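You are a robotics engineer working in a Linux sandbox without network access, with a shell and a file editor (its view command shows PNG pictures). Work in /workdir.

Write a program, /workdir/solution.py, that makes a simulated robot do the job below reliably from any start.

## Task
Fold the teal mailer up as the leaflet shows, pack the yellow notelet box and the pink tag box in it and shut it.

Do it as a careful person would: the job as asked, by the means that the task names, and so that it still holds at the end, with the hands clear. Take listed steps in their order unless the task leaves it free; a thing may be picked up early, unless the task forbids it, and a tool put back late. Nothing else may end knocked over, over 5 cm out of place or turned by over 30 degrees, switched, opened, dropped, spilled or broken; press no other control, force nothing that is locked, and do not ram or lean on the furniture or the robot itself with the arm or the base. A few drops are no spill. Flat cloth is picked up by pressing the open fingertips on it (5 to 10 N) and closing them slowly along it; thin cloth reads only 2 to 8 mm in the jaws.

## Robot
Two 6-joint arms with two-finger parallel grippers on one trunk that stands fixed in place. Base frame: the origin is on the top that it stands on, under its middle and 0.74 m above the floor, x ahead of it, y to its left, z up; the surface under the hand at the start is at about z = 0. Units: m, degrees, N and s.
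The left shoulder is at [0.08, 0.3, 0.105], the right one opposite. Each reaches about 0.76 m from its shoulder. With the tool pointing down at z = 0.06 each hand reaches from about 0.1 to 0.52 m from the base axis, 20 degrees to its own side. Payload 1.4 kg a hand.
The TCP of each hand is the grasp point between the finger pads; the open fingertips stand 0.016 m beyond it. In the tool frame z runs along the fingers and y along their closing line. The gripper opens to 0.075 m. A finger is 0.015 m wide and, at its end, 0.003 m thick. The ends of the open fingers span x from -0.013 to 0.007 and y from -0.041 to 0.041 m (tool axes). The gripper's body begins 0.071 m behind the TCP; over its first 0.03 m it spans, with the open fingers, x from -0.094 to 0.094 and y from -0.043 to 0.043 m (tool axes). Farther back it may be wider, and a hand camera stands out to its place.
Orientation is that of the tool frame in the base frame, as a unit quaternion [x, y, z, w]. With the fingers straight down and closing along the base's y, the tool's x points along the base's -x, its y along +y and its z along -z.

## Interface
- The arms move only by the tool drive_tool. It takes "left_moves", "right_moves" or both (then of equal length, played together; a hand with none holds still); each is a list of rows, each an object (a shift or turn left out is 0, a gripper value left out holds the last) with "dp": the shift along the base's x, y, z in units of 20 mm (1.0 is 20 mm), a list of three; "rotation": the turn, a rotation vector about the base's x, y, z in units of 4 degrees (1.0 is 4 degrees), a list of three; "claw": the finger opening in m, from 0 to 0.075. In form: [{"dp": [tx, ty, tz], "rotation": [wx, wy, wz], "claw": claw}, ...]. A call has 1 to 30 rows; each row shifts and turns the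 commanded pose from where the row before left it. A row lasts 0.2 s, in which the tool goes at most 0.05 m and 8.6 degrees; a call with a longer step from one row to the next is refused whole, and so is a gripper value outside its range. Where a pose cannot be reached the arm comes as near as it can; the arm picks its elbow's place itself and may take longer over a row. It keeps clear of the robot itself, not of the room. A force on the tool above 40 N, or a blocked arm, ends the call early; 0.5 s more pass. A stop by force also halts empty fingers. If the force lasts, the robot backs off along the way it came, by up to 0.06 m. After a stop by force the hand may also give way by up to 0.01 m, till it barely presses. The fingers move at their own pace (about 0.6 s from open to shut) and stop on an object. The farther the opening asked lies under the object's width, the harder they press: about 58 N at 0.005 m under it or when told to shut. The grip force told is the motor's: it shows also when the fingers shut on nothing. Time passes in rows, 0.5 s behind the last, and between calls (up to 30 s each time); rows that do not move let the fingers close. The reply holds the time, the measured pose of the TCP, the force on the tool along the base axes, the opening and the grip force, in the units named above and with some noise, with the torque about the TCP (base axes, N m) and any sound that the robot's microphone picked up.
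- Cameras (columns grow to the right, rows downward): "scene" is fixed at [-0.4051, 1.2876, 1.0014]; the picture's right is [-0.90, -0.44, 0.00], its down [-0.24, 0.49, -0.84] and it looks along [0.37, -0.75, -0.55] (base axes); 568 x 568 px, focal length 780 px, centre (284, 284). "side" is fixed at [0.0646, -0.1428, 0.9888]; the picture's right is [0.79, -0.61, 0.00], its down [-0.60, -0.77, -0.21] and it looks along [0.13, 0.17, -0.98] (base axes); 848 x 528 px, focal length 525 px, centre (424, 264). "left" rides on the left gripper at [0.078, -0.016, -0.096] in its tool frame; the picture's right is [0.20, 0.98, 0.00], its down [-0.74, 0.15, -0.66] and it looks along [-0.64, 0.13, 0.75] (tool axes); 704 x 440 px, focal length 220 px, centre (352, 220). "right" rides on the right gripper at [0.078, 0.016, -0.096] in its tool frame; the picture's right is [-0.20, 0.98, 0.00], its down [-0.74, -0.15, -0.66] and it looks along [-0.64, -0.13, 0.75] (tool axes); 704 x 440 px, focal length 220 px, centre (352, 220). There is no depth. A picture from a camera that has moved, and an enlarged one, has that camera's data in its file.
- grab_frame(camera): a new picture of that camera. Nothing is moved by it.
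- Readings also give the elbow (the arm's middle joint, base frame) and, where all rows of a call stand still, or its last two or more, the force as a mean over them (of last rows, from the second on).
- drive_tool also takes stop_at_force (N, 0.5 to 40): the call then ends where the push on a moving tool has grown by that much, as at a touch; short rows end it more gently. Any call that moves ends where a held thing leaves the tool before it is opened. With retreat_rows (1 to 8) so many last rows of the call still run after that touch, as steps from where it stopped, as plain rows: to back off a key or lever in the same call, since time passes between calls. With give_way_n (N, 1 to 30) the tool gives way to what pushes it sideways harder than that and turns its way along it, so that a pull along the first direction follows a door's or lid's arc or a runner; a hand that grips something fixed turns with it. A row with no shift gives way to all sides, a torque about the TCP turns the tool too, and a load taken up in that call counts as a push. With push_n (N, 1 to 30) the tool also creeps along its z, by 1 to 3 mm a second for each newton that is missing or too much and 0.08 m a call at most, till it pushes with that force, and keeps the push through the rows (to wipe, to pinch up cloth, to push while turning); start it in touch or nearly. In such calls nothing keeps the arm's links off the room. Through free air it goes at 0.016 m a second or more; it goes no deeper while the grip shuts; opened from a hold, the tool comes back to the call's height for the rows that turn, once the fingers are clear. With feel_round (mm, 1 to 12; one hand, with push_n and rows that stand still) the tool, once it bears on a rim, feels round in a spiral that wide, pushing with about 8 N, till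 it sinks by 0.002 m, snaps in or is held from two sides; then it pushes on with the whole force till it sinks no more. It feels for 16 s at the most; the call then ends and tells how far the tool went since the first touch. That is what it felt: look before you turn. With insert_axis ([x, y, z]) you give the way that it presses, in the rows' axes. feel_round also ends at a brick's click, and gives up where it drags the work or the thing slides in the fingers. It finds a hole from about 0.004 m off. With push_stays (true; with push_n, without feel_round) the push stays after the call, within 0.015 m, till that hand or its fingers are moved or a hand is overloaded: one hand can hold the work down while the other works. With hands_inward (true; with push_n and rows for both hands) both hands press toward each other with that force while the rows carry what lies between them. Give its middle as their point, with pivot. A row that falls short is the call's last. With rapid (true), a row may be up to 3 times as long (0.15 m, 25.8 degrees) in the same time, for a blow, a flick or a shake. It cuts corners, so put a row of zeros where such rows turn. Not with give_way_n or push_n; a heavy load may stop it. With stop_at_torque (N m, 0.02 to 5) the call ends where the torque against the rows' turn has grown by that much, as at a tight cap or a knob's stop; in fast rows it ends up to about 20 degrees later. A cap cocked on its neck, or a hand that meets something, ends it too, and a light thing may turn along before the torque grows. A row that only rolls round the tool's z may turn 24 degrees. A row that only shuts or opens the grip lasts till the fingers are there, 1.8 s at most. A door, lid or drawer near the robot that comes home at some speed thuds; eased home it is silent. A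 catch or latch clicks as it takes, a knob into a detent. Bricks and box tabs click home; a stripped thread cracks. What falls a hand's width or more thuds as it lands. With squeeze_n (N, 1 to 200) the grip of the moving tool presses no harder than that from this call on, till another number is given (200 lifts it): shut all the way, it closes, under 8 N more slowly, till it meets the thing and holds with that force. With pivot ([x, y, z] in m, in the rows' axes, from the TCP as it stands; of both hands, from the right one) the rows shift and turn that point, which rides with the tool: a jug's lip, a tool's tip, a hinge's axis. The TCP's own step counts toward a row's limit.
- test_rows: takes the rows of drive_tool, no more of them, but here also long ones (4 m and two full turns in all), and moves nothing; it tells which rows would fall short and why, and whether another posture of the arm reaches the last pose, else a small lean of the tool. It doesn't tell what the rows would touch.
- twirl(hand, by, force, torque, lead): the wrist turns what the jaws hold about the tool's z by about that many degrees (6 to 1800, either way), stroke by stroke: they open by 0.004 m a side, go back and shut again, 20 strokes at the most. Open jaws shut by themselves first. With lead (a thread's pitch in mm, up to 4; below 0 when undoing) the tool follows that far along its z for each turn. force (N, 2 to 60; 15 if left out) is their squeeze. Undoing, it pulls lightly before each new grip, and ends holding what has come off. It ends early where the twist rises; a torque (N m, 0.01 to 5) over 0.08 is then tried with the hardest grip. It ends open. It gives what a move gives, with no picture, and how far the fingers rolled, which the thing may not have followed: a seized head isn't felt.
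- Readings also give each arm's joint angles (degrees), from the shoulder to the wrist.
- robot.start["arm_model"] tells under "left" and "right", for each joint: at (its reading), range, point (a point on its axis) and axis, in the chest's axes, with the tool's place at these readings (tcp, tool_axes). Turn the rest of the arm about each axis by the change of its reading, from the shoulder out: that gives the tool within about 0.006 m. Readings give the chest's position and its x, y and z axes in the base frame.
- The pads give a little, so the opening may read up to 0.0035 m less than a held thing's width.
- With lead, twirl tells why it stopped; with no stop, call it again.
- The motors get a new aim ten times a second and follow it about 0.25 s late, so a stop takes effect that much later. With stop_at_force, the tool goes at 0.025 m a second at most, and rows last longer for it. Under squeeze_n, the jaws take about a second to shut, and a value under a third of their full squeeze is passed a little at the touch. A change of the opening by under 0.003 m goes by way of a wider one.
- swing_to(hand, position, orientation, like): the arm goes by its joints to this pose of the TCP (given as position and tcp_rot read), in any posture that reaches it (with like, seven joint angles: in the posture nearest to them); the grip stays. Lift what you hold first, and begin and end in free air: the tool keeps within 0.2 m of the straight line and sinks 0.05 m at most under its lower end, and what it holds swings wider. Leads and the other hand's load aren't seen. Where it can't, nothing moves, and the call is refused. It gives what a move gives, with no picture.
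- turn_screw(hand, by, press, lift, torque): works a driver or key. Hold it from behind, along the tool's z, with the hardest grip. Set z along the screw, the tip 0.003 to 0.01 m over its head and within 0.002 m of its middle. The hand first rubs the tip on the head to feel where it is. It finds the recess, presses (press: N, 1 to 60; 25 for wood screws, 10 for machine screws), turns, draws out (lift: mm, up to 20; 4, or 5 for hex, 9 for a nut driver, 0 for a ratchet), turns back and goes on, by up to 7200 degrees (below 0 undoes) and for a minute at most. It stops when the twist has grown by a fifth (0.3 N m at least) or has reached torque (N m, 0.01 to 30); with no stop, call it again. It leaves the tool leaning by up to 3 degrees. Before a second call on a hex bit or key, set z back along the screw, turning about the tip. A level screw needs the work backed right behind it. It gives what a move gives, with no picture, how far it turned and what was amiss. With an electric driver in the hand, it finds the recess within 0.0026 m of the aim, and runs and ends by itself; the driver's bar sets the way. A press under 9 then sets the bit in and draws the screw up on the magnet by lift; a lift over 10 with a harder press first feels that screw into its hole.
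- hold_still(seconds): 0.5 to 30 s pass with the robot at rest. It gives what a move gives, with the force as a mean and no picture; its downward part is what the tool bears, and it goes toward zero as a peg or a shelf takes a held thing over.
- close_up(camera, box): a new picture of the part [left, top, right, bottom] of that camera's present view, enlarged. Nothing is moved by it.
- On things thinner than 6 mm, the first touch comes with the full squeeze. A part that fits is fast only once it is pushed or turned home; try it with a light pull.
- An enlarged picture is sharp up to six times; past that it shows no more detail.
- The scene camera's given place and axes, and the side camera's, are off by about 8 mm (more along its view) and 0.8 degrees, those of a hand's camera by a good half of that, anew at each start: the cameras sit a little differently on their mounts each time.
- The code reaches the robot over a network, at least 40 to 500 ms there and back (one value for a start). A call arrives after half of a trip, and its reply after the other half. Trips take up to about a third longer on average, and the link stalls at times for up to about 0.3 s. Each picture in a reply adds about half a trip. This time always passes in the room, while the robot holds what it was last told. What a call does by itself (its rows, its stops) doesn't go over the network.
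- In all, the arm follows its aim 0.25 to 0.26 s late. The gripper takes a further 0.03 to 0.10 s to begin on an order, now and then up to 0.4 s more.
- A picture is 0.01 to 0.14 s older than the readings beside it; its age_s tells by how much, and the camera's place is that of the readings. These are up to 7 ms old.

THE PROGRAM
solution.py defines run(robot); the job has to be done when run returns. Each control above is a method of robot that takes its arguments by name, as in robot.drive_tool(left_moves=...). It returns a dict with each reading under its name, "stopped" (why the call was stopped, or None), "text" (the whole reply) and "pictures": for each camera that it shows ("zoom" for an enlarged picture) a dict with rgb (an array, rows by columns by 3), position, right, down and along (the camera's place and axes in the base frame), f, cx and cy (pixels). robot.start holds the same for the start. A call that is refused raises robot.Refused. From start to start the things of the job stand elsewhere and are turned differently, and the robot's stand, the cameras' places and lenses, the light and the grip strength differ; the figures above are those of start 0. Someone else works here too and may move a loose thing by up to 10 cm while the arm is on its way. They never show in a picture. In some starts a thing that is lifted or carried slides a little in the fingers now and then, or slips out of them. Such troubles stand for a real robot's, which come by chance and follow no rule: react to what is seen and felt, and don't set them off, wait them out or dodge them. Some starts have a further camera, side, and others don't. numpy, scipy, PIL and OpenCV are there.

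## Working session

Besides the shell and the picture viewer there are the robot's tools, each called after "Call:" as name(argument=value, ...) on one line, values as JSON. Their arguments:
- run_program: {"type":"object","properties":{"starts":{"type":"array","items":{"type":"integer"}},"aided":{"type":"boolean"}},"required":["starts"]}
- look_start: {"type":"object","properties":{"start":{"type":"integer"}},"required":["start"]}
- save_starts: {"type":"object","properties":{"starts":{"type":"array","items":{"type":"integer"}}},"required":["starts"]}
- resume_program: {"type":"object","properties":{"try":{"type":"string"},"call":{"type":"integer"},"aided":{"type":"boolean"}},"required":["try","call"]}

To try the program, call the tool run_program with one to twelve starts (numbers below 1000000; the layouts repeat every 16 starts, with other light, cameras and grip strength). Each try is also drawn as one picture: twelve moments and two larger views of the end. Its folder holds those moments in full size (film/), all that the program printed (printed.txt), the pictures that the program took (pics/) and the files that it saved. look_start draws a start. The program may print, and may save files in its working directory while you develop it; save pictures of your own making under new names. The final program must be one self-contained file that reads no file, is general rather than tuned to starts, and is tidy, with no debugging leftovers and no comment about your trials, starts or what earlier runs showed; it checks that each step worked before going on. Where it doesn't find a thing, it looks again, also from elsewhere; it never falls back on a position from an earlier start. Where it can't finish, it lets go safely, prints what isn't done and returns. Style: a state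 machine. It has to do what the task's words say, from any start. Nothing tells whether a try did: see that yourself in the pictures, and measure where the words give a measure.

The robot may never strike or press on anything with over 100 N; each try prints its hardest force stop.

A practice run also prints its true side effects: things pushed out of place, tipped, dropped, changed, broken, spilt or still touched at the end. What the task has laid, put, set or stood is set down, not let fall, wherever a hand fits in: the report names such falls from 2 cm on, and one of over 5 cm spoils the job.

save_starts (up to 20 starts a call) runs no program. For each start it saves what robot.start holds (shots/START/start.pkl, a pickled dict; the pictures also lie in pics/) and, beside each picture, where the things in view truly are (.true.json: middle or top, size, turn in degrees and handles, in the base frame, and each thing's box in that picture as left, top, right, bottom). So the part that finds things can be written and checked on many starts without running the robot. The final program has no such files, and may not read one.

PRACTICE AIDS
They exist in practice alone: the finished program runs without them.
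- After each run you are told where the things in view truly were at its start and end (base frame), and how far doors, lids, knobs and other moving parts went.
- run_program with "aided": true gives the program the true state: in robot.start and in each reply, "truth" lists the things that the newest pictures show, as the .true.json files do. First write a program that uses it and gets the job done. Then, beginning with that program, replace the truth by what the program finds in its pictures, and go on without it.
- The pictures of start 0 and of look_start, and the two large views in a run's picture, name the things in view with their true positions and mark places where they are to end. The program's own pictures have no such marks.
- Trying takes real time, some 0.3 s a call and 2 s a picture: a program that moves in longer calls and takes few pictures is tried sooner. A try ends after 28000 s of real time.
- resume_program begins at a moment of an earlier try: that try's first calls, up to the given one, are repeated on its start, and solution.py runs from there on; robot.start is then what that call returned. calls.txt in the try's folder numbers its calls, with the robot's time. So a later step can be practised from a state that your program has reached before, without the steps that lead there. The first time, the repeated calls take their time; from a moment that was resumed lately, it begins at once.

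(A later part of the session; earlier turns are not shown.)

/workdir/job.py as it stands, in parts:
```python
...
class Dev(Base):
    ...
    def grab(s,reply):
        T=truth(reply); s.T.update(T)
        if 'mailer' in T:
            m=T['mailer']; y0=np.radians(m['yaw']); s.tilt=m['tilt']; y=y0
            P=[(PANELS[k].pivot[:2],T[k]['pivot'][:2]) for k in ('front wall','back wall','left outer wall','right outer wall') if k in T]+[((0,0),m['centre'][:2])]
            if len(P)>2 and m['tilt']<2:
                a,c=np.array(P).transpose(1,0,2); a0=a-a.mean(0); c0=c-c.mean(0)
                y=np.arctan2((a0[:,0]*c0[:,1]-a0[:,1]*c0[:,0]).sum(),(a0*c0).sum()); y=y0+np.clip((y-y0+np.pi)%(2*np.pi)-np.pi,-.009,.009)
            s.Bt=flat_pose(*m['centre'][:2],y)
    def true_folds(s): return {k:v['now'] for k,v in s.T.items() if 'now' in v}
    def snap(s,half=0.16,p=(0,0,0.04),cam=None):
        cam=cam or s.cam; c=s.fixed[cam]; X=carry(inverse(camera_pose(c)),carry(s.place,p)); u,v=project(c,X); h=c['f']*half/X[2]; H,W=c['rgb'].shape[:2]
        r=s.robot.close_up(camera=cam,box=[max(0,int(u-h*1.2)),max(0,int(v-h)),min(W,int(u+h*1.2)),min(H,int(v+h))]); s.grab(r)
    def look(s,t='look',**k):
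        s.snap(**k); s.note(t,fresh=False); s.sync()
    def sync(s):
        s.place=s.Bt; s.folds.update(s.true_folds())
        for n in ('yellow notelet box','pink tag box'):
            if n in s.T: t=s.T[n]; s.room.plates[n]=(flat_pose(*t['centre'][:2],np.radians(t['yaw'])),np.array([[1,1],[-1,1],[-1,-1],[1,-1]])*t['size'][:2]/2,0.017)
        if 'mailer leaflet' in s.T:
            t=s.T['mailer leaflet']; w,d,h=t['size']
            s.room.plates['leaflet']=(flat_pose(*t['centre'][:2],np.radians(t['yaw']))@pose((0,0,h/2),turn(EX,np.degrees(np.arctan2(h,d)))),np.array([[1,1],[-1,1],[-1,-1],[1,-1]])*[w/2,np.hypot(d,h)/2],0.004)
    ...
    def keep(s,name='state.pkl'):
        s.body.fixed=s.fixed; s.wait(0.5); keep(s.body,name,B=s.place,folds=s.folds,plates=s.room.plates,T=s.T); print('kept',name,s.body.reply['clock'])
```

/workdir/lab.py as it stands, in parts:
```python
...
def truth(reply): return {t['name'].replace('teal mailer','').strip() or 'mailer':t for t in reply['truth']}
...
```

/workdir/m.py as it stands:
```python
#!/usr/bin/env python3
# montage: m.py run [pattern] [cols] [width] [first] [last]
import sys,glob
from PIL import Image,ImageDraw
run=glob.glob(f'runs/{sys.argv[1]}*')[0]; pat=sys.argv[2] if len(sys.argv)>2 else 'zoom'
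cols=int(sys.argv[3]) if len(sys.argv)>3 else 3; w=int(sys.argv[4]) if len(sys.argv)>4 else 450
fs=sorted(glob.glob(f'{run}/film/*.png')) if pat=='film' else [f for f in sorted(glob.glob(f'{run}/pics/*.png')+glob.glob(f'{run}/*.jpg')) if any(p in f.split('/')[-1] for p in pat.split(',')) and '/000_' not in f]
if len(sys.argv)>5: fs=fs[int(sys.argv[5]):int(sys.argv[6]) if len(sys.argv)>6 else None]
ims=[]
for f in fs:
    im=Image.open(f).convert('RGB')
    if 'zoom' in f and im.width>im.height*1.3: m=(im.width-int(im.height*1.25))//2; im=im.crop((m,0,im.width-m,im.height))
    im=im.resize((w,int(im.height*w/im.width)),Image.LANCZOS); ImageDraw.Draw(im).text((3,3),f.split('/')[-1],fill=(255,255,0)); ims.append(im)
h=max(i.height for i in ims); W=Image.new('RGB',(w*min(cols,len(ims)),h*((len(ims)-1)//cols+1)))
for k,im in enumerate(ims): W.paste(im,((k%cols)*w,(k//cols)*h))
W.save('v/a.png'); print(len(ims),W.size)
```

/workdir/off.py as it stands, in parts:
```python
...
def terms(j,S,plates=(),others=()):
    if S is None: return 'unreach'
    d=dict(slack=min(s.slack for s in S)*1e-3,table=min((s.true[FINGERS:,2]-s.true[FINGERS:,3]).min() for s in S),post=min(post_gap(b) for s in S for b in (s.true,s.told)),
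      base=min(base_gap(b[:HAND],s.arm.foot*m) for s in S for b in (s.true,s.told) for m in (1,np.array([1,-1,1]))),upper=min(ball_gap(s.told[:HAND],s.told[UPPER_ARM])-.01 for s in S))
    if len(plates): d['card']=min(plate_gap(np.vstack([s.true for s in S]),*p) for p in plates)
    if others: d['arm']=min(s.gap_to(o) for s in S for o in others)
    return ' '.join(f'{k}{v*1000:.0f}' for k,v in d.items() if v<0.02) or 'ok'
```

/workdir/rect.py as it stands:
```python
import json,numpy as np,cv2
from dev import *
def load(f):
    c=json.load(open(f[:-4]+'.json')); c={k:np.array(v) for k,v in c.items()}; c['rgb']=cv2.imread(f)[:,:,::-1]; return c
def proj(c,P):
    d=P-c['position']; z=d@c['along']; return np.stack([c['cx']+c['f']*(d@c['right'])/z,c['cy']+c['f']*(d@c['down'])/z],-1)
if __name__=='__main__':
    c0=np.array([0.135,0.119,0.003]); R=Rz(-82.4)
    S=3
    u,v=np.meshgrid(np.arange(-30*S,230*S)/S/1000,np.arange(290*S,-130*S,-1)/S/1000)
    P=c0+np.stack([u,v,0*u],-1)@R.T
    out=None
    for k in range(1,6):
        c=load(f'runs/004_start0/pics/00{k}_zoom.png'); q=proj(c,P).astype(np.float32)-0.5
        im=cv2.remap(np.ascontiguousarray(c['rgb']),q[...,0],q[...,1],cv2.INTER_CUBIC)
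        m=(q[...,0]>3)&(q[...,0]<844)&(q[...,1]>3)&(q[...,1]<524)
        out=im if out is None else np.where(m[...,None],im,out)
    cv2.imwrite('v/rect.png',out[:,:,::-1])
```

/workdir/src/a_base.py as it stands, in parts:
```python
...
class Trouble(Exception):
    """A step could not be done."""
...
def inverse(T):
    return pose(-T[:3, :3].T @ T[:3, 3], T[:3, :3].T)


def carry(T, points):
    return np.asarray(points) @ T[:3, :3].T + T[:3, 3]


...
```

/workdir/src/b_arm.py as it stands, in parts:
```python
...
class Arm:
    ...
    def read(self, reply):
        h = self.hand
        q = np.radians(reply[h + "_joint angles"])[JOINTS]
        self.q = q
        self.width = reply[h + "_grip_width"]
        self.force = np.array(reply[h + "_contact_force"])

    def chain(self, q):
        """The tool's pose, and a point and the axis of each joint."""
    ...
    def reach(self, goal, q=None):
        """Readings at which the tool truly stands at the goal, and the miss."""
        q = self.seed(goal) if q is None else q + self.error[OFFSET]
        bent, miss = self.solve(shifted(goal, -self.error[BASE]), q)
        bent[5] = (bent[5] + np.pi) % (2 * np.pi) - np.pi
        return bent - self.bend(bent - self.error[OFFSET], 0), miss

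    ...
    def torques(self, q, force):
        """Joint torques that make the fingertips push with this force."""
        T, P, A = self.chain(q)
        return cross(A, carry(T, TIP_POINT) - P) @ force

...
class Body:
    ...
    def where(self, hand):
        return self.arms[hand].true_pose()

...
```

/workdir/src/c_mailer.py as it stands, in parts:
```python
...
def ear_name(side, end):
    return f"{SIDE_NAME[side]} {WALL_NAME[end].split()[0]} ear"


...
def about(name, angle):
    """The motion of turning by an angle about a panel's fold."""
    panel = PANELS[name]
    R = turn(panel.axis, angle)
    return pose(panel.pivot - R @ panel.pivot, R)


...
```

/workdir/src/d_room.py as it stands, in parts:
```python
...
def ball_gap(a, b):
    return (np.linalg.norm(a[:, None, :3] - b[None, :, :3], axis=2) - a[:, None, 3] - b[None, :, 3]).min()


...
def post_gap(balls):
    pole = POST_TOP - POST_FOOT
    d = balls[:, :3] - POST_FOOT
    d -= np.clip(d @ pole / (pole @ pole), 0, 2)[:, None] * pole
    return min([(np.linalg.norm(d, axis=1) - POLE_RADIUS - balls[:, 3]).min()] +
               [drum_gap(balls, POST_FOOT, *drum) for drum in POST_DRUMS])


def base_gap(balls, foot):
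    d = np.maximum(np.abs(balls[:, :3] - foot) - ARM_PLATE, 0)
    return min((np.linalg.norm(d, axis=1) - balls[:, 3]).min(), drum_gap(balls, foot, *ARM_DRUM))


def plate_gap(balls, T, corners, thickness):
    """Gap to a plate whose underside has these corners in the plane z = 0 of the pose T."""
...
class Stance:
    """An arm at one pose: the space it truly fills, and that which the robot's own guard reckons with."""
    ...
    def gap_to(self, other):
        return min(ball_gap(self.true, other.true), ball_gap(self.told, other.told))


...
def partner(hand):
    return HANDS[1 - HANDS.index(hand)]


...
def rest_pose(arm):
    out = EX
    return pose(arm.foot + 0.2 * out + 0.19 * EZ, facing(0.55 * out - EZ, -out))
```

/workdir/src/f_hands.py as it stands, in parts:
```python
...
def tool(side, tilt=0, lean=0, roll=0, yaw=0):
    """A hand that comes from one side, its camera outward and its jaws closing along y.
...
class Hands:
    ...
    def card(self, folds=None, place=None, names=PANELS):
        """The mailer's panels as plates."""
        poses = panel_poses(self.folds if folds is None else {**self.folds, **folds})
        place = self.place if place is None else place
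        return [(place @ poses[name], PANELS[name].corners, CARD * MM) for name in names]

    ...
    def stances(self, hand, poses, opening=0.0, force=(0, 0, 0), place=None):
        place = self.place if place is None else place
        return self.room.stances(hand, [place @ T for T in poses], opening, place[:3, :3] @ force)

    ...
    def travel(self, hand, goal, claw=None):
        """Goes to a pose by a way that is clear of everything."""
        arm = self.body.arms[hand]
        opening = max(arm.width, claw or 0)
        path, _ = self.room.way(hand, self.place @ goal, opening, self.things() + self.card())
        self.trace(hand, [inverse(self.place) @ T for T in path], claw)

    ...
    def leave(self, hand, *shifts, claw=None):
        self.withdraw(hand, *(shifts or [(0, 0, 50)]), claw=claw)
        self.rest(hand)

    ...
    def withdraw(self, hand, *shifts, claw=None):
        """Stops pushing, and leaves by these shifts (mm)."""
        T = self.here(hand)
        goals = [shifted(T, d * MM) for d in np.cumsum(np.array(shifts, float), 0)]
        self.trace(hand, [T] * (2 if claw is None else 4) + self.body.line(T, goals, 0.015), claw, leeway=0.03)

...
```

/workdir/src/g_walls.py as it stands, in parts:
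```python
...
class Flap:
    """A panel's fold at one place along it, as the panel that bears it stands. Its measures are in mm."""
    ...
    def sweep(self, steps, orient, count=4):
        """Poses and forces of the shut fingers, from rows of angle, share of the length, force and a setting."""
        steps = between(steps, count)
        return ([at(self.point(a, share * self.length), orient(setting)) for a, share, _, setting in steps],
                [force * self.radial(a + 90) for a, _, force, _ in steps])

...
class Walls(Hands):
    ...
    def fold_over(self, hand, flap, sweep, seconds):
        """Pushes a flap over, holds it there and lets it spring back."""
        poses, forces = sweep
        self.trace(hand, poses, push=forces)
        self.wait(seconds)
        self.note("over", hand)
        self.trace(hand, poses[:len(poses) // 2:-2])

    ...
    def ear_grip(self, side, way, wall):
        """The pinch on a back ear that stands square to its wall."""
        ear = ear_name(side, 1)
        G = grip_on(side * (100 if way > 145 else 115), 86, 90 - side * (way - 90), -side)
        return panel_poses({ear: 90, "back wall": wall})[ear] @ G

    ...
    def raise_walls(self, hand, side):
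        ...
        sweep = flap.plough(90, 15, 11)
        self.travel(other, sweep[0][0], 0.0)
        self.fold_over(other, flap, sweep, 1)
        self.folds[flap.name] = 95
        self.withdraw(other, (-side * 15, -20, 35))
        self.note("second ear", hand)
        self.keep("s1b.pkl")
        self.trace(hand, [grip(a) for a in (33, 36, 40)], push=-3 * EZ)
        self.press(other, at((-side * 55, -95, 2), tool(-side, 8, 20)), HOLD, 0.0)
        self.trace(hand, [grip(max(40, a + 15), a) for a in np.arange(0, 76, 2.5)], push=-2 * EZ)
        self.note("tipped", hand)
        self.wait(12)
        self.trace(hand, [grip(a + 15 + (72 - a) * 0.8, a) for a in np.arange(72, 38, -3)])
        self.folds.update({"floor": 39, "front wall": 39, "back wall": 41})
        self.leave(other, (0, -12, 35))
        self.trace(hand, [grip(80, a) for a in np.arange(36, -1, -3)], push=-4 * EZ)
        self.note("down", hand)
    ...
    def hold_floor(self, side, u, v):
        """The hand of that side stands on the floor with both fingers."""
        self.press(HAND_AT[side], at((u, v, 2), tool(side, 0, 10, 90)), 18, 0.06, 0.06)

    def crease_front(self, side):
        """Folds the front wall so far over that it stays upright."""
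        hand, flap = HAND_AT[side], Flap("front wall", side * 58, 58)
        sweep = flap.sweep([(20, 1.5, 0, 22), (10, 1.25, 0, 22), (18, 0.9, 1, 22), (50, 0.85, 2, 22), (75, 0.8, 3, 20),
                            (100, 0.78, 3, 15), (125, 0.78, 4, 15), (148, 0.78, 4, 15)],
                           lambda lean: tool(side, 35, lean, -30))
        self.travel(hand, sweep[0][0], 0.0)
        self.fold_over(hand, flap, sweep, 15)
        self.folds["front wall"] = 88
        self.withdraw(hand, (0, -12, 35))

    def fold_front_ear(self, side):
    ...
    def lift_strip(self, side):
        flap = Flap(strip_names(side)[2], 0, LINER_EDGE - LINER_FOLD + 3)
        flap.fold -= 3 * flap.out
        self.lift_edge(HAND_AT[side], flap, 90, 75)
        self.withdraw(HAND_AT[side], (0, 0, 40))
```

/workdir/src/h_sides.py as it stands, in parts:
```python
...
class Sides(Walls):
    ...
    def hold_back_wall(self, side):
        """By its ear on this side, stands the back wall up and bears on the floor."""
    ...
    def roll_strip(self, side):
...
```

Call:
resume_program(try="036_start6", call=59, aided=true)

```text
start 6: the program crashed; ended at 189 s after 18 calls; force stops 0; side effects: order box front is still touched; order box left back ear is still touched; picture: runs/038_start6/film.png
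truly, at the start (base frame, m): teal mailer middle [0.148, 0.029, 0.002], turned -102.0 degrees; yellow notelet box middle [0.258, 0.342, 0.009], turned -118.0 degrees; teal mailer inside top [0.152, 0.028, 0.003], turned -102.0 degrees; pink tag box middle [0.237, -0.314, 0.009], turned 84.0 degrees; teal mailer left lid wing middle [0.335, 0.09, 0.002], turned to 0.0 degrees (shut 90.0, open 0.0); teal mailer right lid wing middle [0.295, -0.102, 0.002], turned to 0.0 degrees (shut 90.0, open 0.0); teal mailer left back ear middle [0.253, 0.119, 0.002], turned to 0.0 degrees (shut 90.0, open 0.0); teal mailer left inner wall middle [0.185, 0.206, 0.002], turned to 0.0 degrees (shut 90.0, open 0.0); teal mailer left wall top middle [0.179, 0.175, 0.002], turned to 0.0 degrees (shut 90.0, open 0.0); teal mailer left outer wall middle [0.172, 0.144, 0.002], turned to -0.0 degrees (shut 90.0, open 0.0); teal mailer tuck flap middle [0.393, -0.022, 0.002], turned to -0.0 degrees (shut 90.0, open 0.0); teal mailer right back ear middle [0.208, -0.096, 0.002], turned to 0.0 degrees (shut 90.0, open 0.0); mailer leaflet middle [0.556, 0.011, 0.133], turned -80.0 degrees; teal mailer lid middle [0.314, -0.006, 0.002], turned to -0.0 degrees (shut 90.0, open 0.0); teal mailer right inner wall middle [0.111, -0.149, 0.002], turned to 0.0 degrees (shut 90.0, open 0.0); teal mailer back wall middle [0.232, 0.011, 0.002], turned to -0.0 degrees (shut 90.0, open 0.0)
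truly, at the end (base frame, m): teal mailer middle [0.221, 0.008, 0.039], turned -91.0 degrees; yellow notelet box middle [0.258, 0.342, 0.009], turned -118.0 degrees; teal mailer inside top [0.223, 0.008, 0.042], turned -91.0 degrees; pink tag box middle [0.237, -0.314, 0.009], turned 84.0 degrees; teal mailer left back ear middle [0.257, 0.09, 0.112], turned to 93.0 degrees (shut 90.0, open 0.0); teal mailer right front ear middle [0.148, -0.1, 0.002], turned to 0.6 degrees (shut 90.0, open 0.0); teal mailer front wall middle [0.149, 0.01, 0.002], turned to 40.4 degrees (shut 90.0, open 0.0); teal mailer right outer wall middle [0.217, -0.11, 0.04], turned to 4.9 degrees (shut 90.0, open 0.0); teal mailer left lid wing middle [0.32, 0.103, 0.176], turned to 0.1 degrees (shut 90.0, open 0.0); teal mailer back wall middle [0.278, 0.006, 0.101], turned to 21.4 degrees (shut 90.0, open 0.0); teal mailer left outer wall middle [0.223, 0.125, 0.039], turned to 0.5 degrees (shut 90.0, open 0.0); teal mailer right wall top middle [0.214, -0.142, 0.042], turned to -0.0 degrees (shut 90.0, open 0.0); teal mailer left wall top middle [0.224, 0.158, 0.04], turned to -0.0 degrees (shut 90.0, open 0.0); teal mailer lid middle [0.317, 0.005, 0.175], turned to -0.2 degrees (shut 90.0, open 0.0); teal mailer right inner wall middle [0.212, -0.173, 0.044], turned to -0.0 degrees (shut 90.0, open 0.0); teal mailer left inner wall middle [0.224, 0.189, 0.04], turned to -0.0 degrees (shut 90.0, open 0.0)
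truly, parts that move: teal mailer left lid wing turns from 90 (shut) to 0 (open) degrees: 0 at the start, 0 to 0.1 on the way, 0.1 at the end; teal mailer right lid wing turns from 90 (shut) to 0 (open) degrees: 0 at the start, 0 to 0.2 on the way, 0.1 at the end; teal mailer left back ear turns from 90 (shut) to 0 (open) degrees: 0 at the start, 0 to 98.2 on the way, 93 at the end; teal mailer left inner wall turns from 90 (shut) to 0 (open) degrees: 0 at the start, 0 to 0 on the way, -0 at the end; teal mailer left wall top turns from 90 (shut) to 0 (open) degrees: 0 at the start, 0 to 0 on the way, -0 at the end; teal mailer left outer wall turns from 90 (shut) to 0 (open) degrees: -0 at the start, -0 to 1 on the way, 0.5 at the end; teal mailer tuck flap turns from 90 (shut) to 0 (open) degrees: -0 at the start, -0 to -0 on the way, -0 at the end; teal mailer right back ear turns from 90 (shut) to 0 (open) degrees: 0 at the start, 0 to 172 on the way, 96.9 at the end
149s grip 0.002 | lbe91 B 1,0,0 [-88  83  10] [2 1 0]
152s raised | lbe90 bw38 B 2,-9,1 [-87  60  27] [2 0 3]
155s dragged | bw37 B 1,-9,1 tilt2 [-90  62  30] [-1 -2  0]
169s over | lbe93 rbe172 bw27 B -14,-13,-1 [51 76 23] [ 4 -4  4]
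174s second ear | rbe97 B -14,-13,-1 [-99  64  23] [-1 -2  1]
kept s1b.pkl 174.8
188s left hand out of reach, approached as far as the arm can: row 5 (row 5: the arm would meet the other arm; short by 0.006 m and 2.0 degrees) | row5 bw21 fw40 B -8,-29,-1 tilt40
Traceback (most recent call last):
  File "solution.py", line 5, in run
    j.raise_walls('left',-1); j.look('walls'); j.keep('s2.pkl')
    ~~~~~~~~~~~~~^^^^^^^^^^^
  File "/workdir/src/g_walls.py", line 163, in raise_walls
    self.trace(hand, [grip(max(40, a + 15), a) for a in np.arange(0, 76, 2.5)], push=-2 * EZ)
    ~~~~~~~~~~^^^^^^^^^^^^^^^^^^^^^^^^^^^^^^^^^^^^^^^^^^^^^^^^^^^^^^^^^^^^^^^^^^^^^^^^^^^^^^^
  File "/workdir/src/f_hands.py", line 88, in trace
    self.run({hand: poses}, None if claw is None else {hand: claw}, None if push is None else {hand: push},
    ~~~~~~~~^^^^^^^^^^^^^^^^^^^^^^^^^^^^^^^^^^^^^^^^^^^^^^^^^^^^^^^^^^^^^^^^^^^^^^^^^^^^^^^^^^^^^^^^^^^^^^^
  File "/workdir/src/f_hands.py", line 85, in run
    raise Trouble(why)
lab.Trouble: left hand out of reach, approached as far as the arm can: row 5 (row 5: the arm would meet the other arm; short by 0.006 m and 2.0 degrees)
```

```bash
cd /workdir && cat > d7.py <<'E'
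from off import *
import itertools
class F: start={'truth':[],'clock':0}
j=Dev(F,'038_start6/s1b.pkl'); j.room.plates={}
W=lambda n:[k for k in PANELS if any(w in k for w in n)]
side=-1;G='left';O='right'
grip=lambda wall,floor=0: about("front wall",-floor)@j.ear_grip(side,155,wall-floor)
A=range(0,76,10); S=j.stances(G,[grip(max(40,a+15),a) for a in A],0,-2*EZ)
pl=j.card({'floor':75,'front wall':75,'back wall':15},None,W(['lid','tuck','back','floor','outer','inner']))
for o in [(55,-95,8,20,0),(60,-95,14,20,0),(70,-92,20,12,0),(75,-95,10,20,0),(75,-95,20,20,-25),(75,-95,20,25,25),(75,-100,15,35,45),(110,-90,0,20,0),(110,-90,15,20,-40),(110,-90,15,15,-90),(75,-95,25,15,-45)]:
    H=j.stances(O,[at((o[0],o[1],2),tool(1,*o[2:]))],0,-14*EZ)
    print(o,terms(j,H,pl),[round(1000*s.gap_to(H[0])) for s in S])
E
python d7.py
```

```text
(55, -95, 8, 20, 0) post13 card16 [53, 55, 59, 53, 36, 22, 20, 12]
(60, -95, 14, 20, 0) post18 base6 card12 [65, 66, 68, 62, 50, 46, 44, 31]
(70, -92, 20, 12, 0) base4 upper19 card-2 [72, 72, 74, 71, 66, 65, 63, 53]
(75, -95, 10, 20, 0) post18 base11 card13 [70, 71, 74, 69, 57, 46, 45, 34]
(75, -95, 20, 20, -25) post10 base5 card18 [109, 110, 111, 102, 85, 72, 64, 63]
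(75, -95, 20, 25, 25) base-12 card3 [88, 90, 93, 90, 80, 69, 63, 58]
(75, -100, 15, 35, 45) base-6 card8 [94, 96, 98, 92, 76, 65, 60, 57]
(110, -90, 0, 20, 0) base20 card9 [79, 82, 83, 70, 53, 42, 41, 36]
(110, -90, 15, 20, -40) base10 [141, 143, 145, 135, 120, 107, 97, 87]
(110, -90, 15, 15, -90) slack15 base-2 card-1 [161, 164, 166, 160, 146, 137, 132, 115]
(75, -95, 25, 15, -45) slack18 base8 card14 [134, 136, 137, 128, 110, 95, 84, 79]
```

```bash
cd /workdir && cat >> d7.py <<'E'
H=j.stances(O,[at((55,-95,2),tool(1,8,20))],0,-14*EZ)[0]; a,b=S[5].told,H.told
d=np.linalg.norm(a[:,None,:3]-b[None,:,:3],axis=2)-a[:,None,3]-b[None,:,3]
for k in np.argsort(d.ravel())[:4]: print(divmod(k,len(b)),d.ravel()[k]*1000)
print(FINGERS,HAND)
H=j.stances(O,[at((100,-92,2),tool(1,15,20,-35))],0,-14*EZ);print(terms(j,H,pl),[round(1000*s.gap_to(H[0])) for s in S])
E
python d7.py | tail -6; sed -i 's/at((-side \* 55, -95, 2), tool(-side, 8, 20))/at((-side * 100, -92, 2), tool(-side, 15, 20, -35))/; /s1b.pkl/d' src/g_walls.py
```

```text
(np.int64(36), np.int64(52)) 27.519850453812825
(np.int64(36), np.int64(20)) 56.14362398084108
(np.int64(36), np.int64(51)) 57.81161929651341
(np.int64(35), np.int64(52)) 61.0685691861793
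20 37
post20 base19 [129, 131, 133, 125, 108, 94, 84, 76]
```

Call:
resume_program(try="036_start6", call=59, aided=true)

```text
start 6: the program crashed; ended at 282 s after 38 calls; force stops 0; side effects: order box is still touched; order box right front ear is still touched; picture: runs/039_start6/film.png
truly, at the start (base frame, m): teal mailer middle [0.148, 0.029, 0.002], turned -102.0 degrees; yellow notelet box middle [0.258, 0.342, 0.009], turned -118.0 degrees; teal mailer inside top [0.152, 0.028, 0.003], turned -102.0 degrees; pink tag box middle [0.237, -0.314, 0.009], turned 84.0 degrees; teal mailer left lid wing middle [0.335, 0.09, 0.002], turned to 0.0 degrees (shut 90.0, open 0.0); teal mailer right lid wing middle [0.295, -0.102, 0.002], turned to 0.0 degrees (shut 90.0, open 0.0); teal mailer left back ear middle [0.253, 0.119, 0.002], turned to 0.0 degrees (shut 90.0, open 0.0); teal mailer left inner wall middle [0.185, 0.206, 0.002], turned to 0.0 degrees (shut 90.0, open 0.0); teal mailer left wall top middle [0.179, 0.175, 0.002], turned to 0.0 degrees (shut 90.0, open 0.0); teal mailer left outer wall middle [0.172, 0.144, 0.002], turned to -0.0 degrees (shut 90.0, open 0.0); teal mailer tuck flap middle [0.393, -0.022, 0.002], turned to -0.0 degrees (shut 90.0, open 0.0); teal mailer right back ear middle [0.208, -0.096, 0.002], turned to 0.0 degrees (shut 90.0, open 0.0); mailer leaflet middle [0.556, 0.011, 0.133], turned -80.0 degrees; teal mailer lid middle [0.314, -0.006, 0.002], turned to -0.0 degrees (shut 90.0, open 0.0); teal mailer right inner wall middle [0.111, -0.149, 0.002], turned to 0.0 degrees (shut 90.0, open 0.0); teal mailer back wall middle [0.232, 0.011, 0.002], turned to -0.0 degrees (shut 90.0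, open 0.0)
truly, at the end (base frame, m): teal mailer middle [0.246, 0.001, 0.002], turned -90.0 degrees; yellow notelet box middle [0.258, 0.342, 0.009], turned -118.0 degrees; teal mailer inside top [0.25, 0.001, 0.003], turned -90.0 degrees; pink tag box middle [0.237, -0.314, 0.009], turned 84.0 degrees; teal mailer right front ear middle [0.203, -0.108, 0.028], turned to 19.2 degrees (shut 90.0, open 0.0); teal mailer back wall middle [0.325, 0.001, 0.021], turned to 40.6 degrees (shut 90.0, open 0.0); teal mailer right outer wall middle [0.247, -0.117, 0.002], turned to -1.3 degrees (shut 90.0, open 0.0); teal mailer front wall middle [0.195, 0.001, 0.03], turned to 100.2 degrees (shut 90.0, open 0.0); teal mailer right wall top middle [0.247, -0.149, 0.002], turned to 2.9 degrees (shut 90.0, open 0.0); teal mailer left back ear middle [0.307, 0.086, 0.038], turned to 90.2 degrees (shut 90.0, open 0.0); teal mailer right inner wall middle [0.247, -0.181, 0.003], turned to -0.0 degrees (shut 90.0, open 0.0); teal mailer right back ear middle [0.308, -0.081, 0.039], turned to 96.5 degrees (shut 90.0, open 0.0); teal mailer left outer wall middle [0.246, 0.118, 0.002], turned to 1.1 degrees (shut 90.0, open 0.0); teal mailer left front ear middle [0.181, 0.106, 0.031], turned to -34.4 degrees (shut 90.0, open 0.0); teal mailer lid middle [0.389, 0.002, 0.075], turned to -0.2 degrees (shut 90.0, open 0.0); teal mailer left wall top middle [0.246, 0.151, 0.002], turned to -0.0 degrees (shut 90.0, open 0.0)
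truly, parts that move: teal mailer left lid wing turns from 90 (shut) to 0 (open) degrees: 0 at the start, 0 to 0.1 on the way, 0.1 at the end; teal mailer right lid wing turns from 90 (shut) to 0 (open) degrees: 0 at the start, 0 to 0.2 on the way, 0.1 at the end; teal mailer left back ear turns from 90 (shut) to 0 (open) degrees: 0 at the start, 0 to 98.2 on the way, 90.2 at the end; teal mailer left inner wall turns from 90 (shut) to 0 (open) degrees: 0 at the start, 0 to 0 on the way, -0 at the end; teal mailer left wall top turns from 90 (shut) to 0 (open) degrees: 0 at the start, 0 to 0 on the way, -0 at the end; teal mailer left outer wall turns from 90 (shut) to 0 (open) degrees: -0 at the start, -0 to 1.3 on the way, 1.1 at the end; teal mailer tuck flap turns from 90 (shut) to 0 (open) degrees: -0 at the start, -0 to -0 on the way, -0 at the end; teal mailer right back ear turns from 90 (shut) to 0 (open) degrees: 0 at the start, 0 to 172 on the way, 96.5 at the end
149s grip 0.002 | lbe91 B 1,0,0 [-88  83  10] [2 1 0]
152s raised | lbe90 bw38 B 2,-9,1 [-87  60  27] [2 0 3]
155s dragged | bw37 B 1,-9,1 tilt2 [-90  62  30] [-1 -2  0]
169s over | lbe93 rbe172 bw27 B -14,-13,-1 [52 76 22] [ 4 -5  4]
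173s second ear | rbe97 B -14,-13,-1 [-99  64  24] [-1 -2  0]
190s tipped | lbe92 fw64 B -9,-51,0 tilt64 [-95 -38 135] [-4  3  1]
216s down | lbe93 bw79 fw20 B -0,-13,-4 [-85  43  29] [-1 -4 12]
234s walls | lbe90 rbe97 bw79 fw20 B -0,-4,0
kept s2.pkl 235.0
268s over | rbe96 lfe-62 bw41 fw156 rfe-62 B 0,0,0 [ 59 -22  21] [ 1 -5  7]
272s creased | lbe90 rbe96 lfe-34 bw41 fw93 rfe-34 B -1,0,0
282s right hand out of reach, approached as far as the arm can: row 22 (row 22: the arm would meet the other arm; short by 0.005 m and 2.0 degrees) | rwtt3 fw100 rfe19 B 0,0,-0
Traceback (most recent call last):
  File "solution.py", line 6, in run
    j.hold_floor(-1,-15,27); j.crease_front(1); j.look('creased'); j.fold_front_ear(1); j.look('ear'); j.lift_strip(1); j.look('strip')
                                                                   ~~~~~~~~~~~~~~~~^^^
  File "/workdir/src/g_walls.py", line 196, in fold_front_ear
    self.fold_over(hand, flap, sweep, 3)
    ~~~~~~~~~~~~~~^^^^^^^^^^^^^^^^^^^^^^
  File "/workdir/src/g_walls.py", line 76, in fold_over
    self.trace(hand, poses, push=forces)
    ~~~~~~~~~~^^^^^^^^^^^^^^^^^^^^^^^^^^
  File "/workdir/src/f_hands.py", line 88, in trace
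    self.run({hand: poses}, None if claw is None else {hand: claw}, None if push is None else {hand: push},
    ~~~~~~~~^^^^^^^^^^^^^^^^^^^^^^^^^^^^^^^^^^^^^^^^^^^^^^^^^^^^^^^^^^^^^^^^^^^^^^^^^^^^^^^^^^^^^^^^^^^^^^^
  File "/workdir/src/f_hands.py", line 85, in run
    raise Trouble(why)
lab.Trouble: right hand out of reach, approached as far as the arm can: row 22 (row 22: the arm would meet the other arm; short by 0.005 m and 2.0 degrees)
```

```bash
cd /workdir && cat > d7.py <<'E'
from off import *
import itertools
class F: start={'truth':[],'clock':0}
j=Dev(F,'039_start6/s2.pkl'); j.room.plates={}
j.folds['front wall']=93; side=1
flap=Flap(ear_name(side, -1), -86, 52, j.folds)
P,Fo=flap.sweep([(-45, 0.8, 0, 20), (-15, 0.7, 0, 20), (15, 0.7, 1, 20), (45, 0.7, 1, 15), (75, 0.7, 1, 10),(105, 0.7, 1, 5), (135, 0.7, 2, 0), (162, 0.7, 2, 0)],lambda lean: tool(side, 15, lean, 90))
H=j.stances('left',[at((-15,27,2),tool(-1,0,10,90))],0.06,-18*EZ)[0]
S=j.stances('right',P)
for k in range(12,28,2):
    a,b=S[k].told,H.told
    d=np.linalg.norm(a[:,None,:3]-b[None,:,:3],axis=2)-a[:,None,3]-b[None,:,3]
    print(k,[(*map(int,divmod(i,len(b))),round(d.ravel()[i]*1000)) for i in np.argsort(d.ravel())[:4]])
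A=j.body.arms['left']; T,Pp,Ax=A.chain(S[0].q); print(carry(inverse(T),Pp)*1000, Ax@T[:3,:3])
E
python d7.py; grep -n "hold_still" runs/039_start6/calls.txt; python m.py 039 film 3 530 6 12
```

```text
12 [(22, 52, 45), (25, 52, 57), (9, 52, 57), (22, 51, 59)]
14 [(22, 52, 33), (25, 52, 44), (9, 52, 47), (22, 51, 50)]
16 [(22, 52, 22), (25, 52, 32), (9, 52, 38), (22, 51, 41)]
18 [(22, 52, 11), (25, 52, 22), (9, 52, 29), (22, 51, 34)]
20 [(22, 52, 2), (25, 52, 13), (9, 52, 21), (52, 51, 25)]
22 [(22, 52, -5), (25, 52, 8), (52, 51, 16), (9, 52, 16)]
24 [(22, 52, -10), (25, 52, 7), (52, 51, 10), (9, 52, 13)]
26 [(22, 52, -9), (52, 51, 8), (25, 52, 10), (9, 52, 12)]
[[  73.3  174.1  -98.6]
 [  51.1  144.9 -125.6]
 [  37.9  190.  -385.5]
 [ -52.4    5.1 -239.7]
 [ -64.7  -33.7 -166.3]
 [ -44.    -0.1 -131. ]] [[ 0.3  0.3  0.9]
 [-0.8  0.5  0.1]
 [-0.8  0.5  0.1]
 [-0.8  0.5  0.1]
 [-0.5 -0.9 -0. ]
 [-0.   0.  -1. ]]
50:50 125.2 s hold_still
59:59 142.3 s hold_still
69:69 169.2 s hold_still
77:77 202.8 s hold_still
82:82 226.3 s hold_still
87:87 235.0 s hold_still
92:92 268.1 s hold_still
6 (1590, 662)
```

View /workdir/v/a.png

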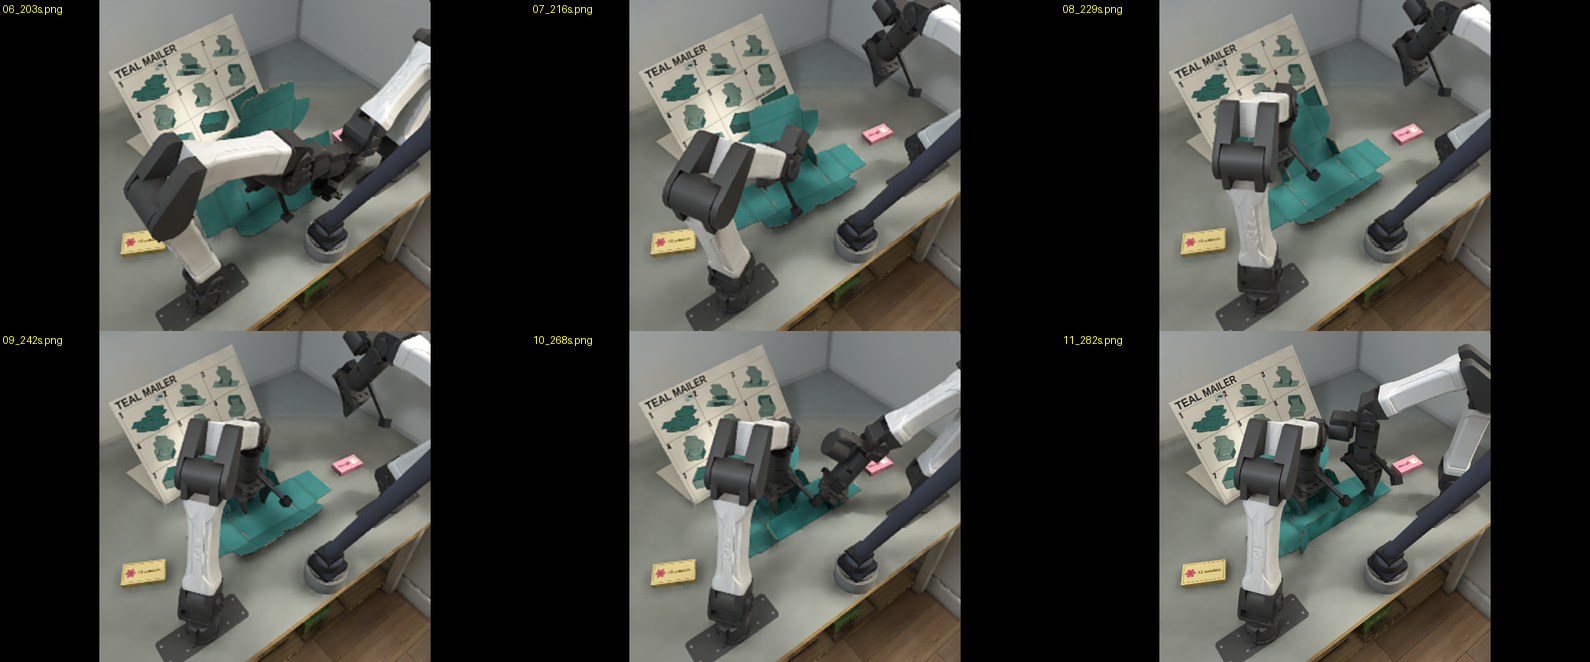

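```bash
cd /workdir && python - <<'E'
s=open('src/g_walls.py').read()
s=s.replace("(125, 0.78, 4, 15), (148, 0.78, 4, 15)]","(122, 0.78, 4, 15), (141, 0.78, 4, 15)]").replace("self.fold_over(hand, flap, sweep, 15)","self.fold_over(hand, flap, sweep, 20)")
s=s.replace("[(-45, 0.8, 0, 20), (-15, 0.7, 0, 20),","[(-70, 0.85, 0, 20), (-25, 0.7, 0, 20),").replace("lambda lean: tool(side, 15, lean, 90))","lambda lean: tool(side, 20, lean, 90))")
open('src/g_walls.py','w').write(s)
E
cat > solution.py <<'E'
import sys; sys.path.insert(0,'/workdir')
from job import *
def run(robot):
  j=Dev(robot,'039_start6/s2.pkl'); j.sync()
  j.hold_floor(-1,-15,27); j.crease_front(1); j.look('creased'); j.withdraw('left',(0,0,15)); j.hold_floor(-1,-48,10); j.fold_front_ear(1); j.look('ear'); j.lift_strip(1); j.look('strip')
  j.leave('right'); j.leave('left'); j.look(); j.keep('s3.pkl')
  j.hold_floor(1,48,10); j.fold_front_ear(-1); j.look('ear'); j.lift_strip(-1); j.look('strip')
  j.leave('left'); j.leave('right'); j.look(); j.keep('s4.pkl')
  j.hold_back_wall(-1); j.look('held'); j.keep('s5.pkl'); j.roll_strip(1); j.snap(0.12); j.withdraw('right',(0,-30,45),claw=0.03); j.look('rolled',half=.12)
E
```

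```text
(no output)
```

Call:
resume_program(try="039_start6", call=87, aided=true)

```text
start 6: the program crashed; ended at 285 s after 12 calls; force stops 0; side effects: order box is still touched; picture: runs/040_start6/film.png
truly, at the start (base frame, m): teal mailer middle [0.148, 0.029, 0.002], turned -102.0 degrees; yellow notelet box middle [0.258, 0.342, 0.009], turned -118.0 degrees; teal mailer inside top [0.152, 0.028, 0.003], turned -102.0 degrees; pink tag box middle [0.237, -0.314, 0.009], turned 84.0 degrees; teal mailer left lid wing middle [0.335, 0.09, 0.002], turned to 0.0 degrees (shut 90.0, open 0.0); teal mailer right lid wing middle [0.295, -0.102, 0.002], turned to 0.0 degrees (shut 90.0, open 0.0); teal mailer left back ear middle [0.253, 0.119, 0.002], turned to 0.0 degrees (shut 90.0, open 0.0); teal mailer left inner wall middle [0.185, 0.206, 0.002], turned to 0.0 degrees (shut 90.0, open 0.0); teal mailer left wall top middle [0.179, 0.175, 0.002], turned to 0.0 degrees (shut 90.0, open 0.0); teal mailer left outer wall middle [0.172, 0.144, 0.002], turned to -0.0 degrees (shut 90.0, open 0.0); teal mailer tuck flap middle [0.393, -0.022, 0.002], turned to -0.0 degrees (shut 90.0, open 0.0); teal mailer right back ear middle [0.208, -0.096, 0.002], turned to 0.0 degrees (shut 90.0, open 0.0); mailer leaflet middle [0.556, 0.011, 0.133], turned -80.0 degrees; teal mailer lid middle [0.314, -0.006, 0.002], turned to -0.0 degrees (shut 90.0, open 0.0); teal mailer right inner wall middle [0.111, -0.149, 0.002], turned to 0.0 degrees (shut 90.0, open 0.0); teal mailer back wall middle [0.232, 0.011, 0.002], turned to -0.0 degrees (shut 90.0, open 0.0)
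truly, at the end (base frame, m): teal mailer middle [0.253, 0.003, 0.002], turned -92.0 degrees; yellow notelet box middle [0.258, 0.342, 0.009], turned -118.0 degrees; teal mailer inside top [0.257, 0.003, 0.003], turned -92.0 degrees; pink tag box middle [0.237, -0.314, 0.009], turned 84.0 degrees; teal mailer right front ear middle [0.186, -0.104, 0.029], turned to -13.6 degrees (shut 90.0, open 0.0); teal mailer left outer wall middle [0.258, 0.12, 0.002], turned to 0.1 degrees (shut 90.0, open 0.0); teal mailer front wall middle [0.196, 0.005, 0.03], turned to 87.6 degrees (shut 90.0, open 0.0); teal mailer left front ear middle [0.194, 0.114, 0.029], turned to -13.6 degrees (shut 90.0, open 0.0); teal mailer left back ear middle [0.319, 0.088, 0.038], turned to 84.3 degrees (shut 90.0, open 0.0); teal mailer left wall top middle [0.259, 0.153, 0.002], turned to -0.0 degrees (shut 90.0, open 0.0); teal mailer back wall middle [0.332, 0.0, 0.02], turned to 39.3 degrees (shut 90.0, open 0.0); teal mailer right outer wall middle [0.249, -0.115, 0.002], turned to 0.2 degrees (shut 90.0, open 0.0); teal mailer right wall top middle [0.248, -0.147, 0.002], turned to 0.0 degrees (shut 90.0, open 0.0); teal mailer left inner wall middle [0.26, 0.184, 0.002], turned to -0.0 degrees (shut 90.0, open 0.0); teal mailer right inner wall middle [0.246, -0.179, 0.002], turned to -0.0 degrees (shut 90.0, open 0.0); teal mailer right back ear middle [0.312, -0.082, 0.038], turned to 96.4 degrees (shut 90.0, open 0.0)
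truly, parts that move: teal mailer left lid wing turns from 90 (shut) to 0 (open) degrees: 0 at the start, 0 to 0.1 on the way, 0.1 at the end; teal mailer right lid wing turns from 90 (shut) to 0 (open) degrees: 0 at the start, -1.5 to 0.2 on the way, -1.5 at the end; teal mailer left back ear turns from 90 (shut) to 0 (open) degrees: 0 at the start, 0 to 98.2 on the way, 84.3 at the end; teal mailer left inner wall turns from 90 (shut) to 0 (open) degrees: 0 at the start, 0 to 0 on the way, -0 at the end; teal mailer left wall top turns from 90 (shut) to 0 (open) degrees: 0 at the start, 0 to 0 on the way, -0 at the end; teal mailer left outer wall turns from 90 (shut) to 0 (open) degrees: -0 at the start, -0 to 1.5 on the way, 0.1 at the end; teal mailer tuck flap turns from 90 (shut) to 0 (open) degrees: -0 at the start, -0 to -0 on the way, -0 at the end; teal mailer right back ear turns from 90 (shut) to 0 (open) degrees: 0 at the start, 0 to 172 on the way, 96.4 at the end
273s over | lbe91 rbe96 lfe-29 bw41 fw147 rfe-29 B -1,1,0 [ 60 -24  27] [ 4 -6  9]
277s creased | lbe91 rbe96 lfe-14 bw41 fw88 rfe-14 B -1,1,0
285s right hand out of reach, approached as far as the arm can: row 7 (row 7: the arm would meet the robot's body; short by 0.003 m and 5.0 degrees) | lbe84 bw39 B -2,6,-2
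Traceback (most recent call last):
  File "solution.py", line 5, in run
    j.hold_floor(-1,-15,27); j.crease_front(1); j.look('creased'); j.withdraw('left',(0,0,15)); j.hold_floor(-1,-48,10); j.fold_front_ear(1); j.look('ear'); j.lift_strip(1); j.look('strip')
                                                                                                                         ~~~~~~~~~~~~~~~~^^^
  File "/workdir/src/g_walls.py", line 195, in fold_front_ear
    self.travel(hand, sweep[0][0], 0.0)
    ~~~~~~~~~~~^^^^^^^^^^^^^^^^^^^^^^^^
  File "/workdir/src/f_hands.py", line 99, in travel
    self.trace(hand, [inverse(self.place) @ T for T in path], claw)
    ~~~~~~~~~~^^^^^^^^^^^^^^^^^^^^^^^^^^^^^^^^^^^^^^^^^^^^^^^^^^^^^
  File "/workdir/src/f_hands.py", line 88, in trace
    self.run({hand: poses}, None if claw is None else {hand: claw}, None if push is None else {hand: push},
    ~~~~~~~~^^^^^^^^^^^^^^^^^^^^^^^^^^^^^^^^^^^^^^^^^^^^^^^^^^^^^^^^^^^^^^^^^^^^^^^^^^^^^^^^^^^^^^^^^^^^^^^
  File "/workdir/src/f_hands.py", line 85, in run
    raise Trouble(why)
lab.Trouble: right hand out of reach, approached as far as the arm can: row 7 (row 7: the arm would meet the robot's body; short by 0.003 m and 5.0 degrees)
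```

```bash
cd /workdir && cat > dry.py <<'E'
"dry run: kinematics only, prints tight gaps"
from off import *
import inspect
class F: start={'truth':[],'clock':0}
class Dry(Dev):
    LIM=0.010
    def run(s,paths,claws=None,pushes=None,still=0,leeway=0):
        who='/'.join(f.function for f in inspect.stack()[1:5] if f.function not in ('trace','<module>','slide'))
        for h,path in paths.items():
            arm=s.body.arms[h]; q=arm.q; worst={}
            for k,T in enumerate(path):
                q,miss=arm.reach(s.place@T,q)
                if miss>1e-3: print('   UNREACH',who,h,k); raise Trouble('reach')
                if claws and h in claws: c=np.atleast_1d(claws[h]); arm.claw=arm.width=float(c[min(k,len(c)-1)])
                f=np.zeros(3)
                if pushes and h in pushes: p=np.atleast_2d(pushes[h]); f=s.place[:3,:3]@p[min(k,len(p)-1)]
                S=Stance(arm,q,arm.width,f); o=s.room.now(partner(h))
                d=dict(slack=S.slack*2e-3,table=(S.true[FINGERS:,2]-S.true[FINGERS:,3]).min(),post=min(post_gap(b) for b in (S.true,S.told)),
                  base=min(base_gap(b[:HAND],arm.foot*m) for b in (S.true,S.told) for m in (1,np.array([1,-1,1]))),upper=ball_gap(S.told[:HAND],S.told[UPPER_ARM])-.01,arm=S.gap_to(o)-.005)
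                for n,p in s.room.plates.items(): d[n]=plate_gap(S.true,*p)
                for n,p in zip(PANELS,s.card()): 
                    d['P:'+n]=plate_gap(S.true[FINGERS:],*p)+.004
                    if s.fingers or 'travel' in who: d['f:'+n]=plate_gap(S.true[:FINGERS],*p)+.006
                for n,v in d.items():
                    if v<s.LIM and v<worst.get(n,(9,))[0]: worst[n]=(v,k)
            arm.q=q; arm.aim=q+arm.torques(q,f)/STIFFNESS
            if worst: print('  ',who,h,len(path),' '.join(f'{n}={v*1000:.0f}@{k}' for n,(v,k) in worst.items()))
    fingers=False
    def wait(s,t): pass
    def note(s,*a,**k): pass
    def look(s,*a,**k): pass
    def snap(s,*a,**k): pass
    def keep(s,*a,**k): pass
    def rest(s,h):
        arm=s.body.arms[h]
        if np.abs(gap(s.body.where(h),rest_pose(arm))).max()>0.03: s.travel(h,inverse(s.place)@rest_pose(arm))
def dry(state):
    j=Dry(F,state); return j
E
cat > d7.py <<'E'
from dry import *
j=dry('039_start6/s2.pkl'); j.sync()
j.hold_floor(-1,-15,27); j.crease_front(1); j.withdraw('left',(0,0,15)); j.hold_floor(-1,-35,10); j.fold_front_ear(1); j.lift_strip(1)
j.leave('right'); j.leave('left')
j.hold_floor(1,35,10); j.fold_front_ear(-1); j.lift_strip(-1)
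j.leave('left'); j.leave('right')
j.hold_back_wall(-1); j.roll_strip(1); j.withdraw('right',(0,-30,45),claw=0.03)
E
time python d7.py
```

```text
Traceback (most recent call last):
  File "/workdir/d7.py", line 2, in <module>
    j=dry('039_start6/s2.pkl'); j.sync()
                                ~~~~~~^^
  File "/workdir/job.py", line 26, in sync
    s.place=s.Bt; s.folds.update(s.true_folds())
            ^^^^
AttributeError: 'Dry' object has no attribute 'Bt'

real	0m0.411s
user	0m0.474s
sys	0m0.057s
```

```bash
cd /workdir && python - <<'E'
s=open('job.py').read()
s=s.replace("T=truth(reply); s.T.update(T)","T=truth(reply); s.T.update(T); s.seen=set(T)")
s=s.replace("for k,v in s.T.items() if 'now' in v}","for k,v in s.T.items() if 'now' in v and k in s.seen}")
open('job.py','w').write(s)
E
sed -i "s/; j.sync()/; j.folds.update({'back wall':41,'front wall':33})/" d7.py; time python d7.py
```

```text
   travel/crease_front right 18 f:front wall=10@15 post=3@17
   fold_over/crease_front right 28 post=-2@3 base=1@3
   fold_over/fold_front_ear right 28 arm=7@26
   fold_over/fold_front_ear right 7 arm=6@0
   fold_over/fold_front_ear left 28 arm=9@27
   fold_over/fold_front_ear left 7 arm=9@0
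real	0m2.737s
user	0m2.854s
sys	0m0.043s
```

```bash
cd /workdir && cat top.py; python - <<'E'
import json,os,numpy as np
for n in range(16):
    for c in ('scene','side'):
        f=f'shots/{n}/pics/000_{c}.true.json'
        if os.path.exists(f):
            L=[t for t in json.load(open(f))['things'] if 'leaflet' in t['name']]
            if L: print(n,L[0]['centre'],L[0]['yaw'],L[0]['size']); break
E
```

```text
import json,numpy as np,cv2,sys
from rect import load,proj
from vis import OUT
S=0.34
def one(s):
    x,y=np.meshgrid(np.arange(800,-300,-1/S)/1000,np.arange(700,-700,-1/S)/1000,indexing='ij')
    P=np.stack([x,y,0*x],-1); out=None
    for cam in ('scene','side'):
        c=load(f'shots/{s}/pics/000_{cam}.png'); q=proj(c,P).astype(np.float32)-0.5
        im=cv2.remap(np.ascontiguousarray(c['rgb']),q[...,0],q[...,1],cv2.INTER_LINEAR); H,W=c['rgb'].shape[:2]
        m=(q[...,0]>1)&(q[...,0]<W-2)&(q[...,1]>1)&(q[...,1]<H-2)
        out=im if out is None else np.where(m[...,None],im,out)
    out=np.ascontiguousarray(out[:,:,::-1])
    px=lambda p:np.stack([(700-p[...,1]*1000)*S,(800-p[...,0]*1000)*S],-1).astype(np.int32)
    T={}
    for cam in ('scene','side','left','right'):
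        for t in json.load(open(f'shots/{s}/pics/000_{cam}.true.json'))['things']: T[t['name']]=t
    def poly(t,pts,col):
        a=np.radians(t['yaw']); R=np.array([[np.cos(a),-np.sin(a)],[np.sin(a),np.cos(a)]]); cv2.polylines(out,[px(pts@R.T+t['centre'][:2])],True,col,1,cv2.LINE_AA)
    poly(T['teal mailer'],OUT,(255,255,0))
    for n in ('yellow notelet box','pink tag box','mailer leaflet'):
        if n in T: poly(T[n],np.array([[1,1],[1,-1],[-1,-1],[-1,1]])*T[n]['size'][:2]/2,(0,0,255))
    for p in ((0,0),(.06,.3),(.06,-.3)): cv2.circle(out,tuple(px(np.array(p)).tolist()),int(50*S),(0,255,0),1)
    cv2.putText(out,str(s),(5,20),0,0.7,(0,255,255),2); return out
a=int(sys.argv[1]); ims=[one(s) for s in range(a,a+8)]+[]
ims.append(ims[0]*0)
cv2.imwrite('v/a.png',np.vstack([np.hstack(ims[k:k+3]) for k in (0,3,6)]))
0 [0.577, 0.103, 0.133] -78.0 [0.42, 0.193, 0.265]
1 [0.549, 0.079, 0.133] -92.0 [0.42, 0.193, 0.265]
3 [0.546, -0.058, 0.133] -79.0 [0.42, 0.193, 0.265]
6 [0.556, 0.011, 0.133] -80.0 [0.42, 0.193, 0.265]
10 [0.503, 0.178, 0.133] 8.0 [0.42, 0.193, 0.265]
11 [0.538, -0.169, 0.133] -77.0 [0.42, 0.193, 0.265]
12 [0.563, -0.043, 0.133] -78.0 [0.42, 0.193, 0.265]
```

```bash
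cd /workdir && sed -i 's/^a=int(sys.argv\[1\]); ims=.*/ims=[one(int(s)) for s in sys.argv[1:]]/; s/^ims.append(ims\[0\]\*0)/ims+=[ims[0]*0]*(9-len(ims))/' top.py && python top.py 4 5 7 8 9 13 14 15 10
```

```text
(no output)
```

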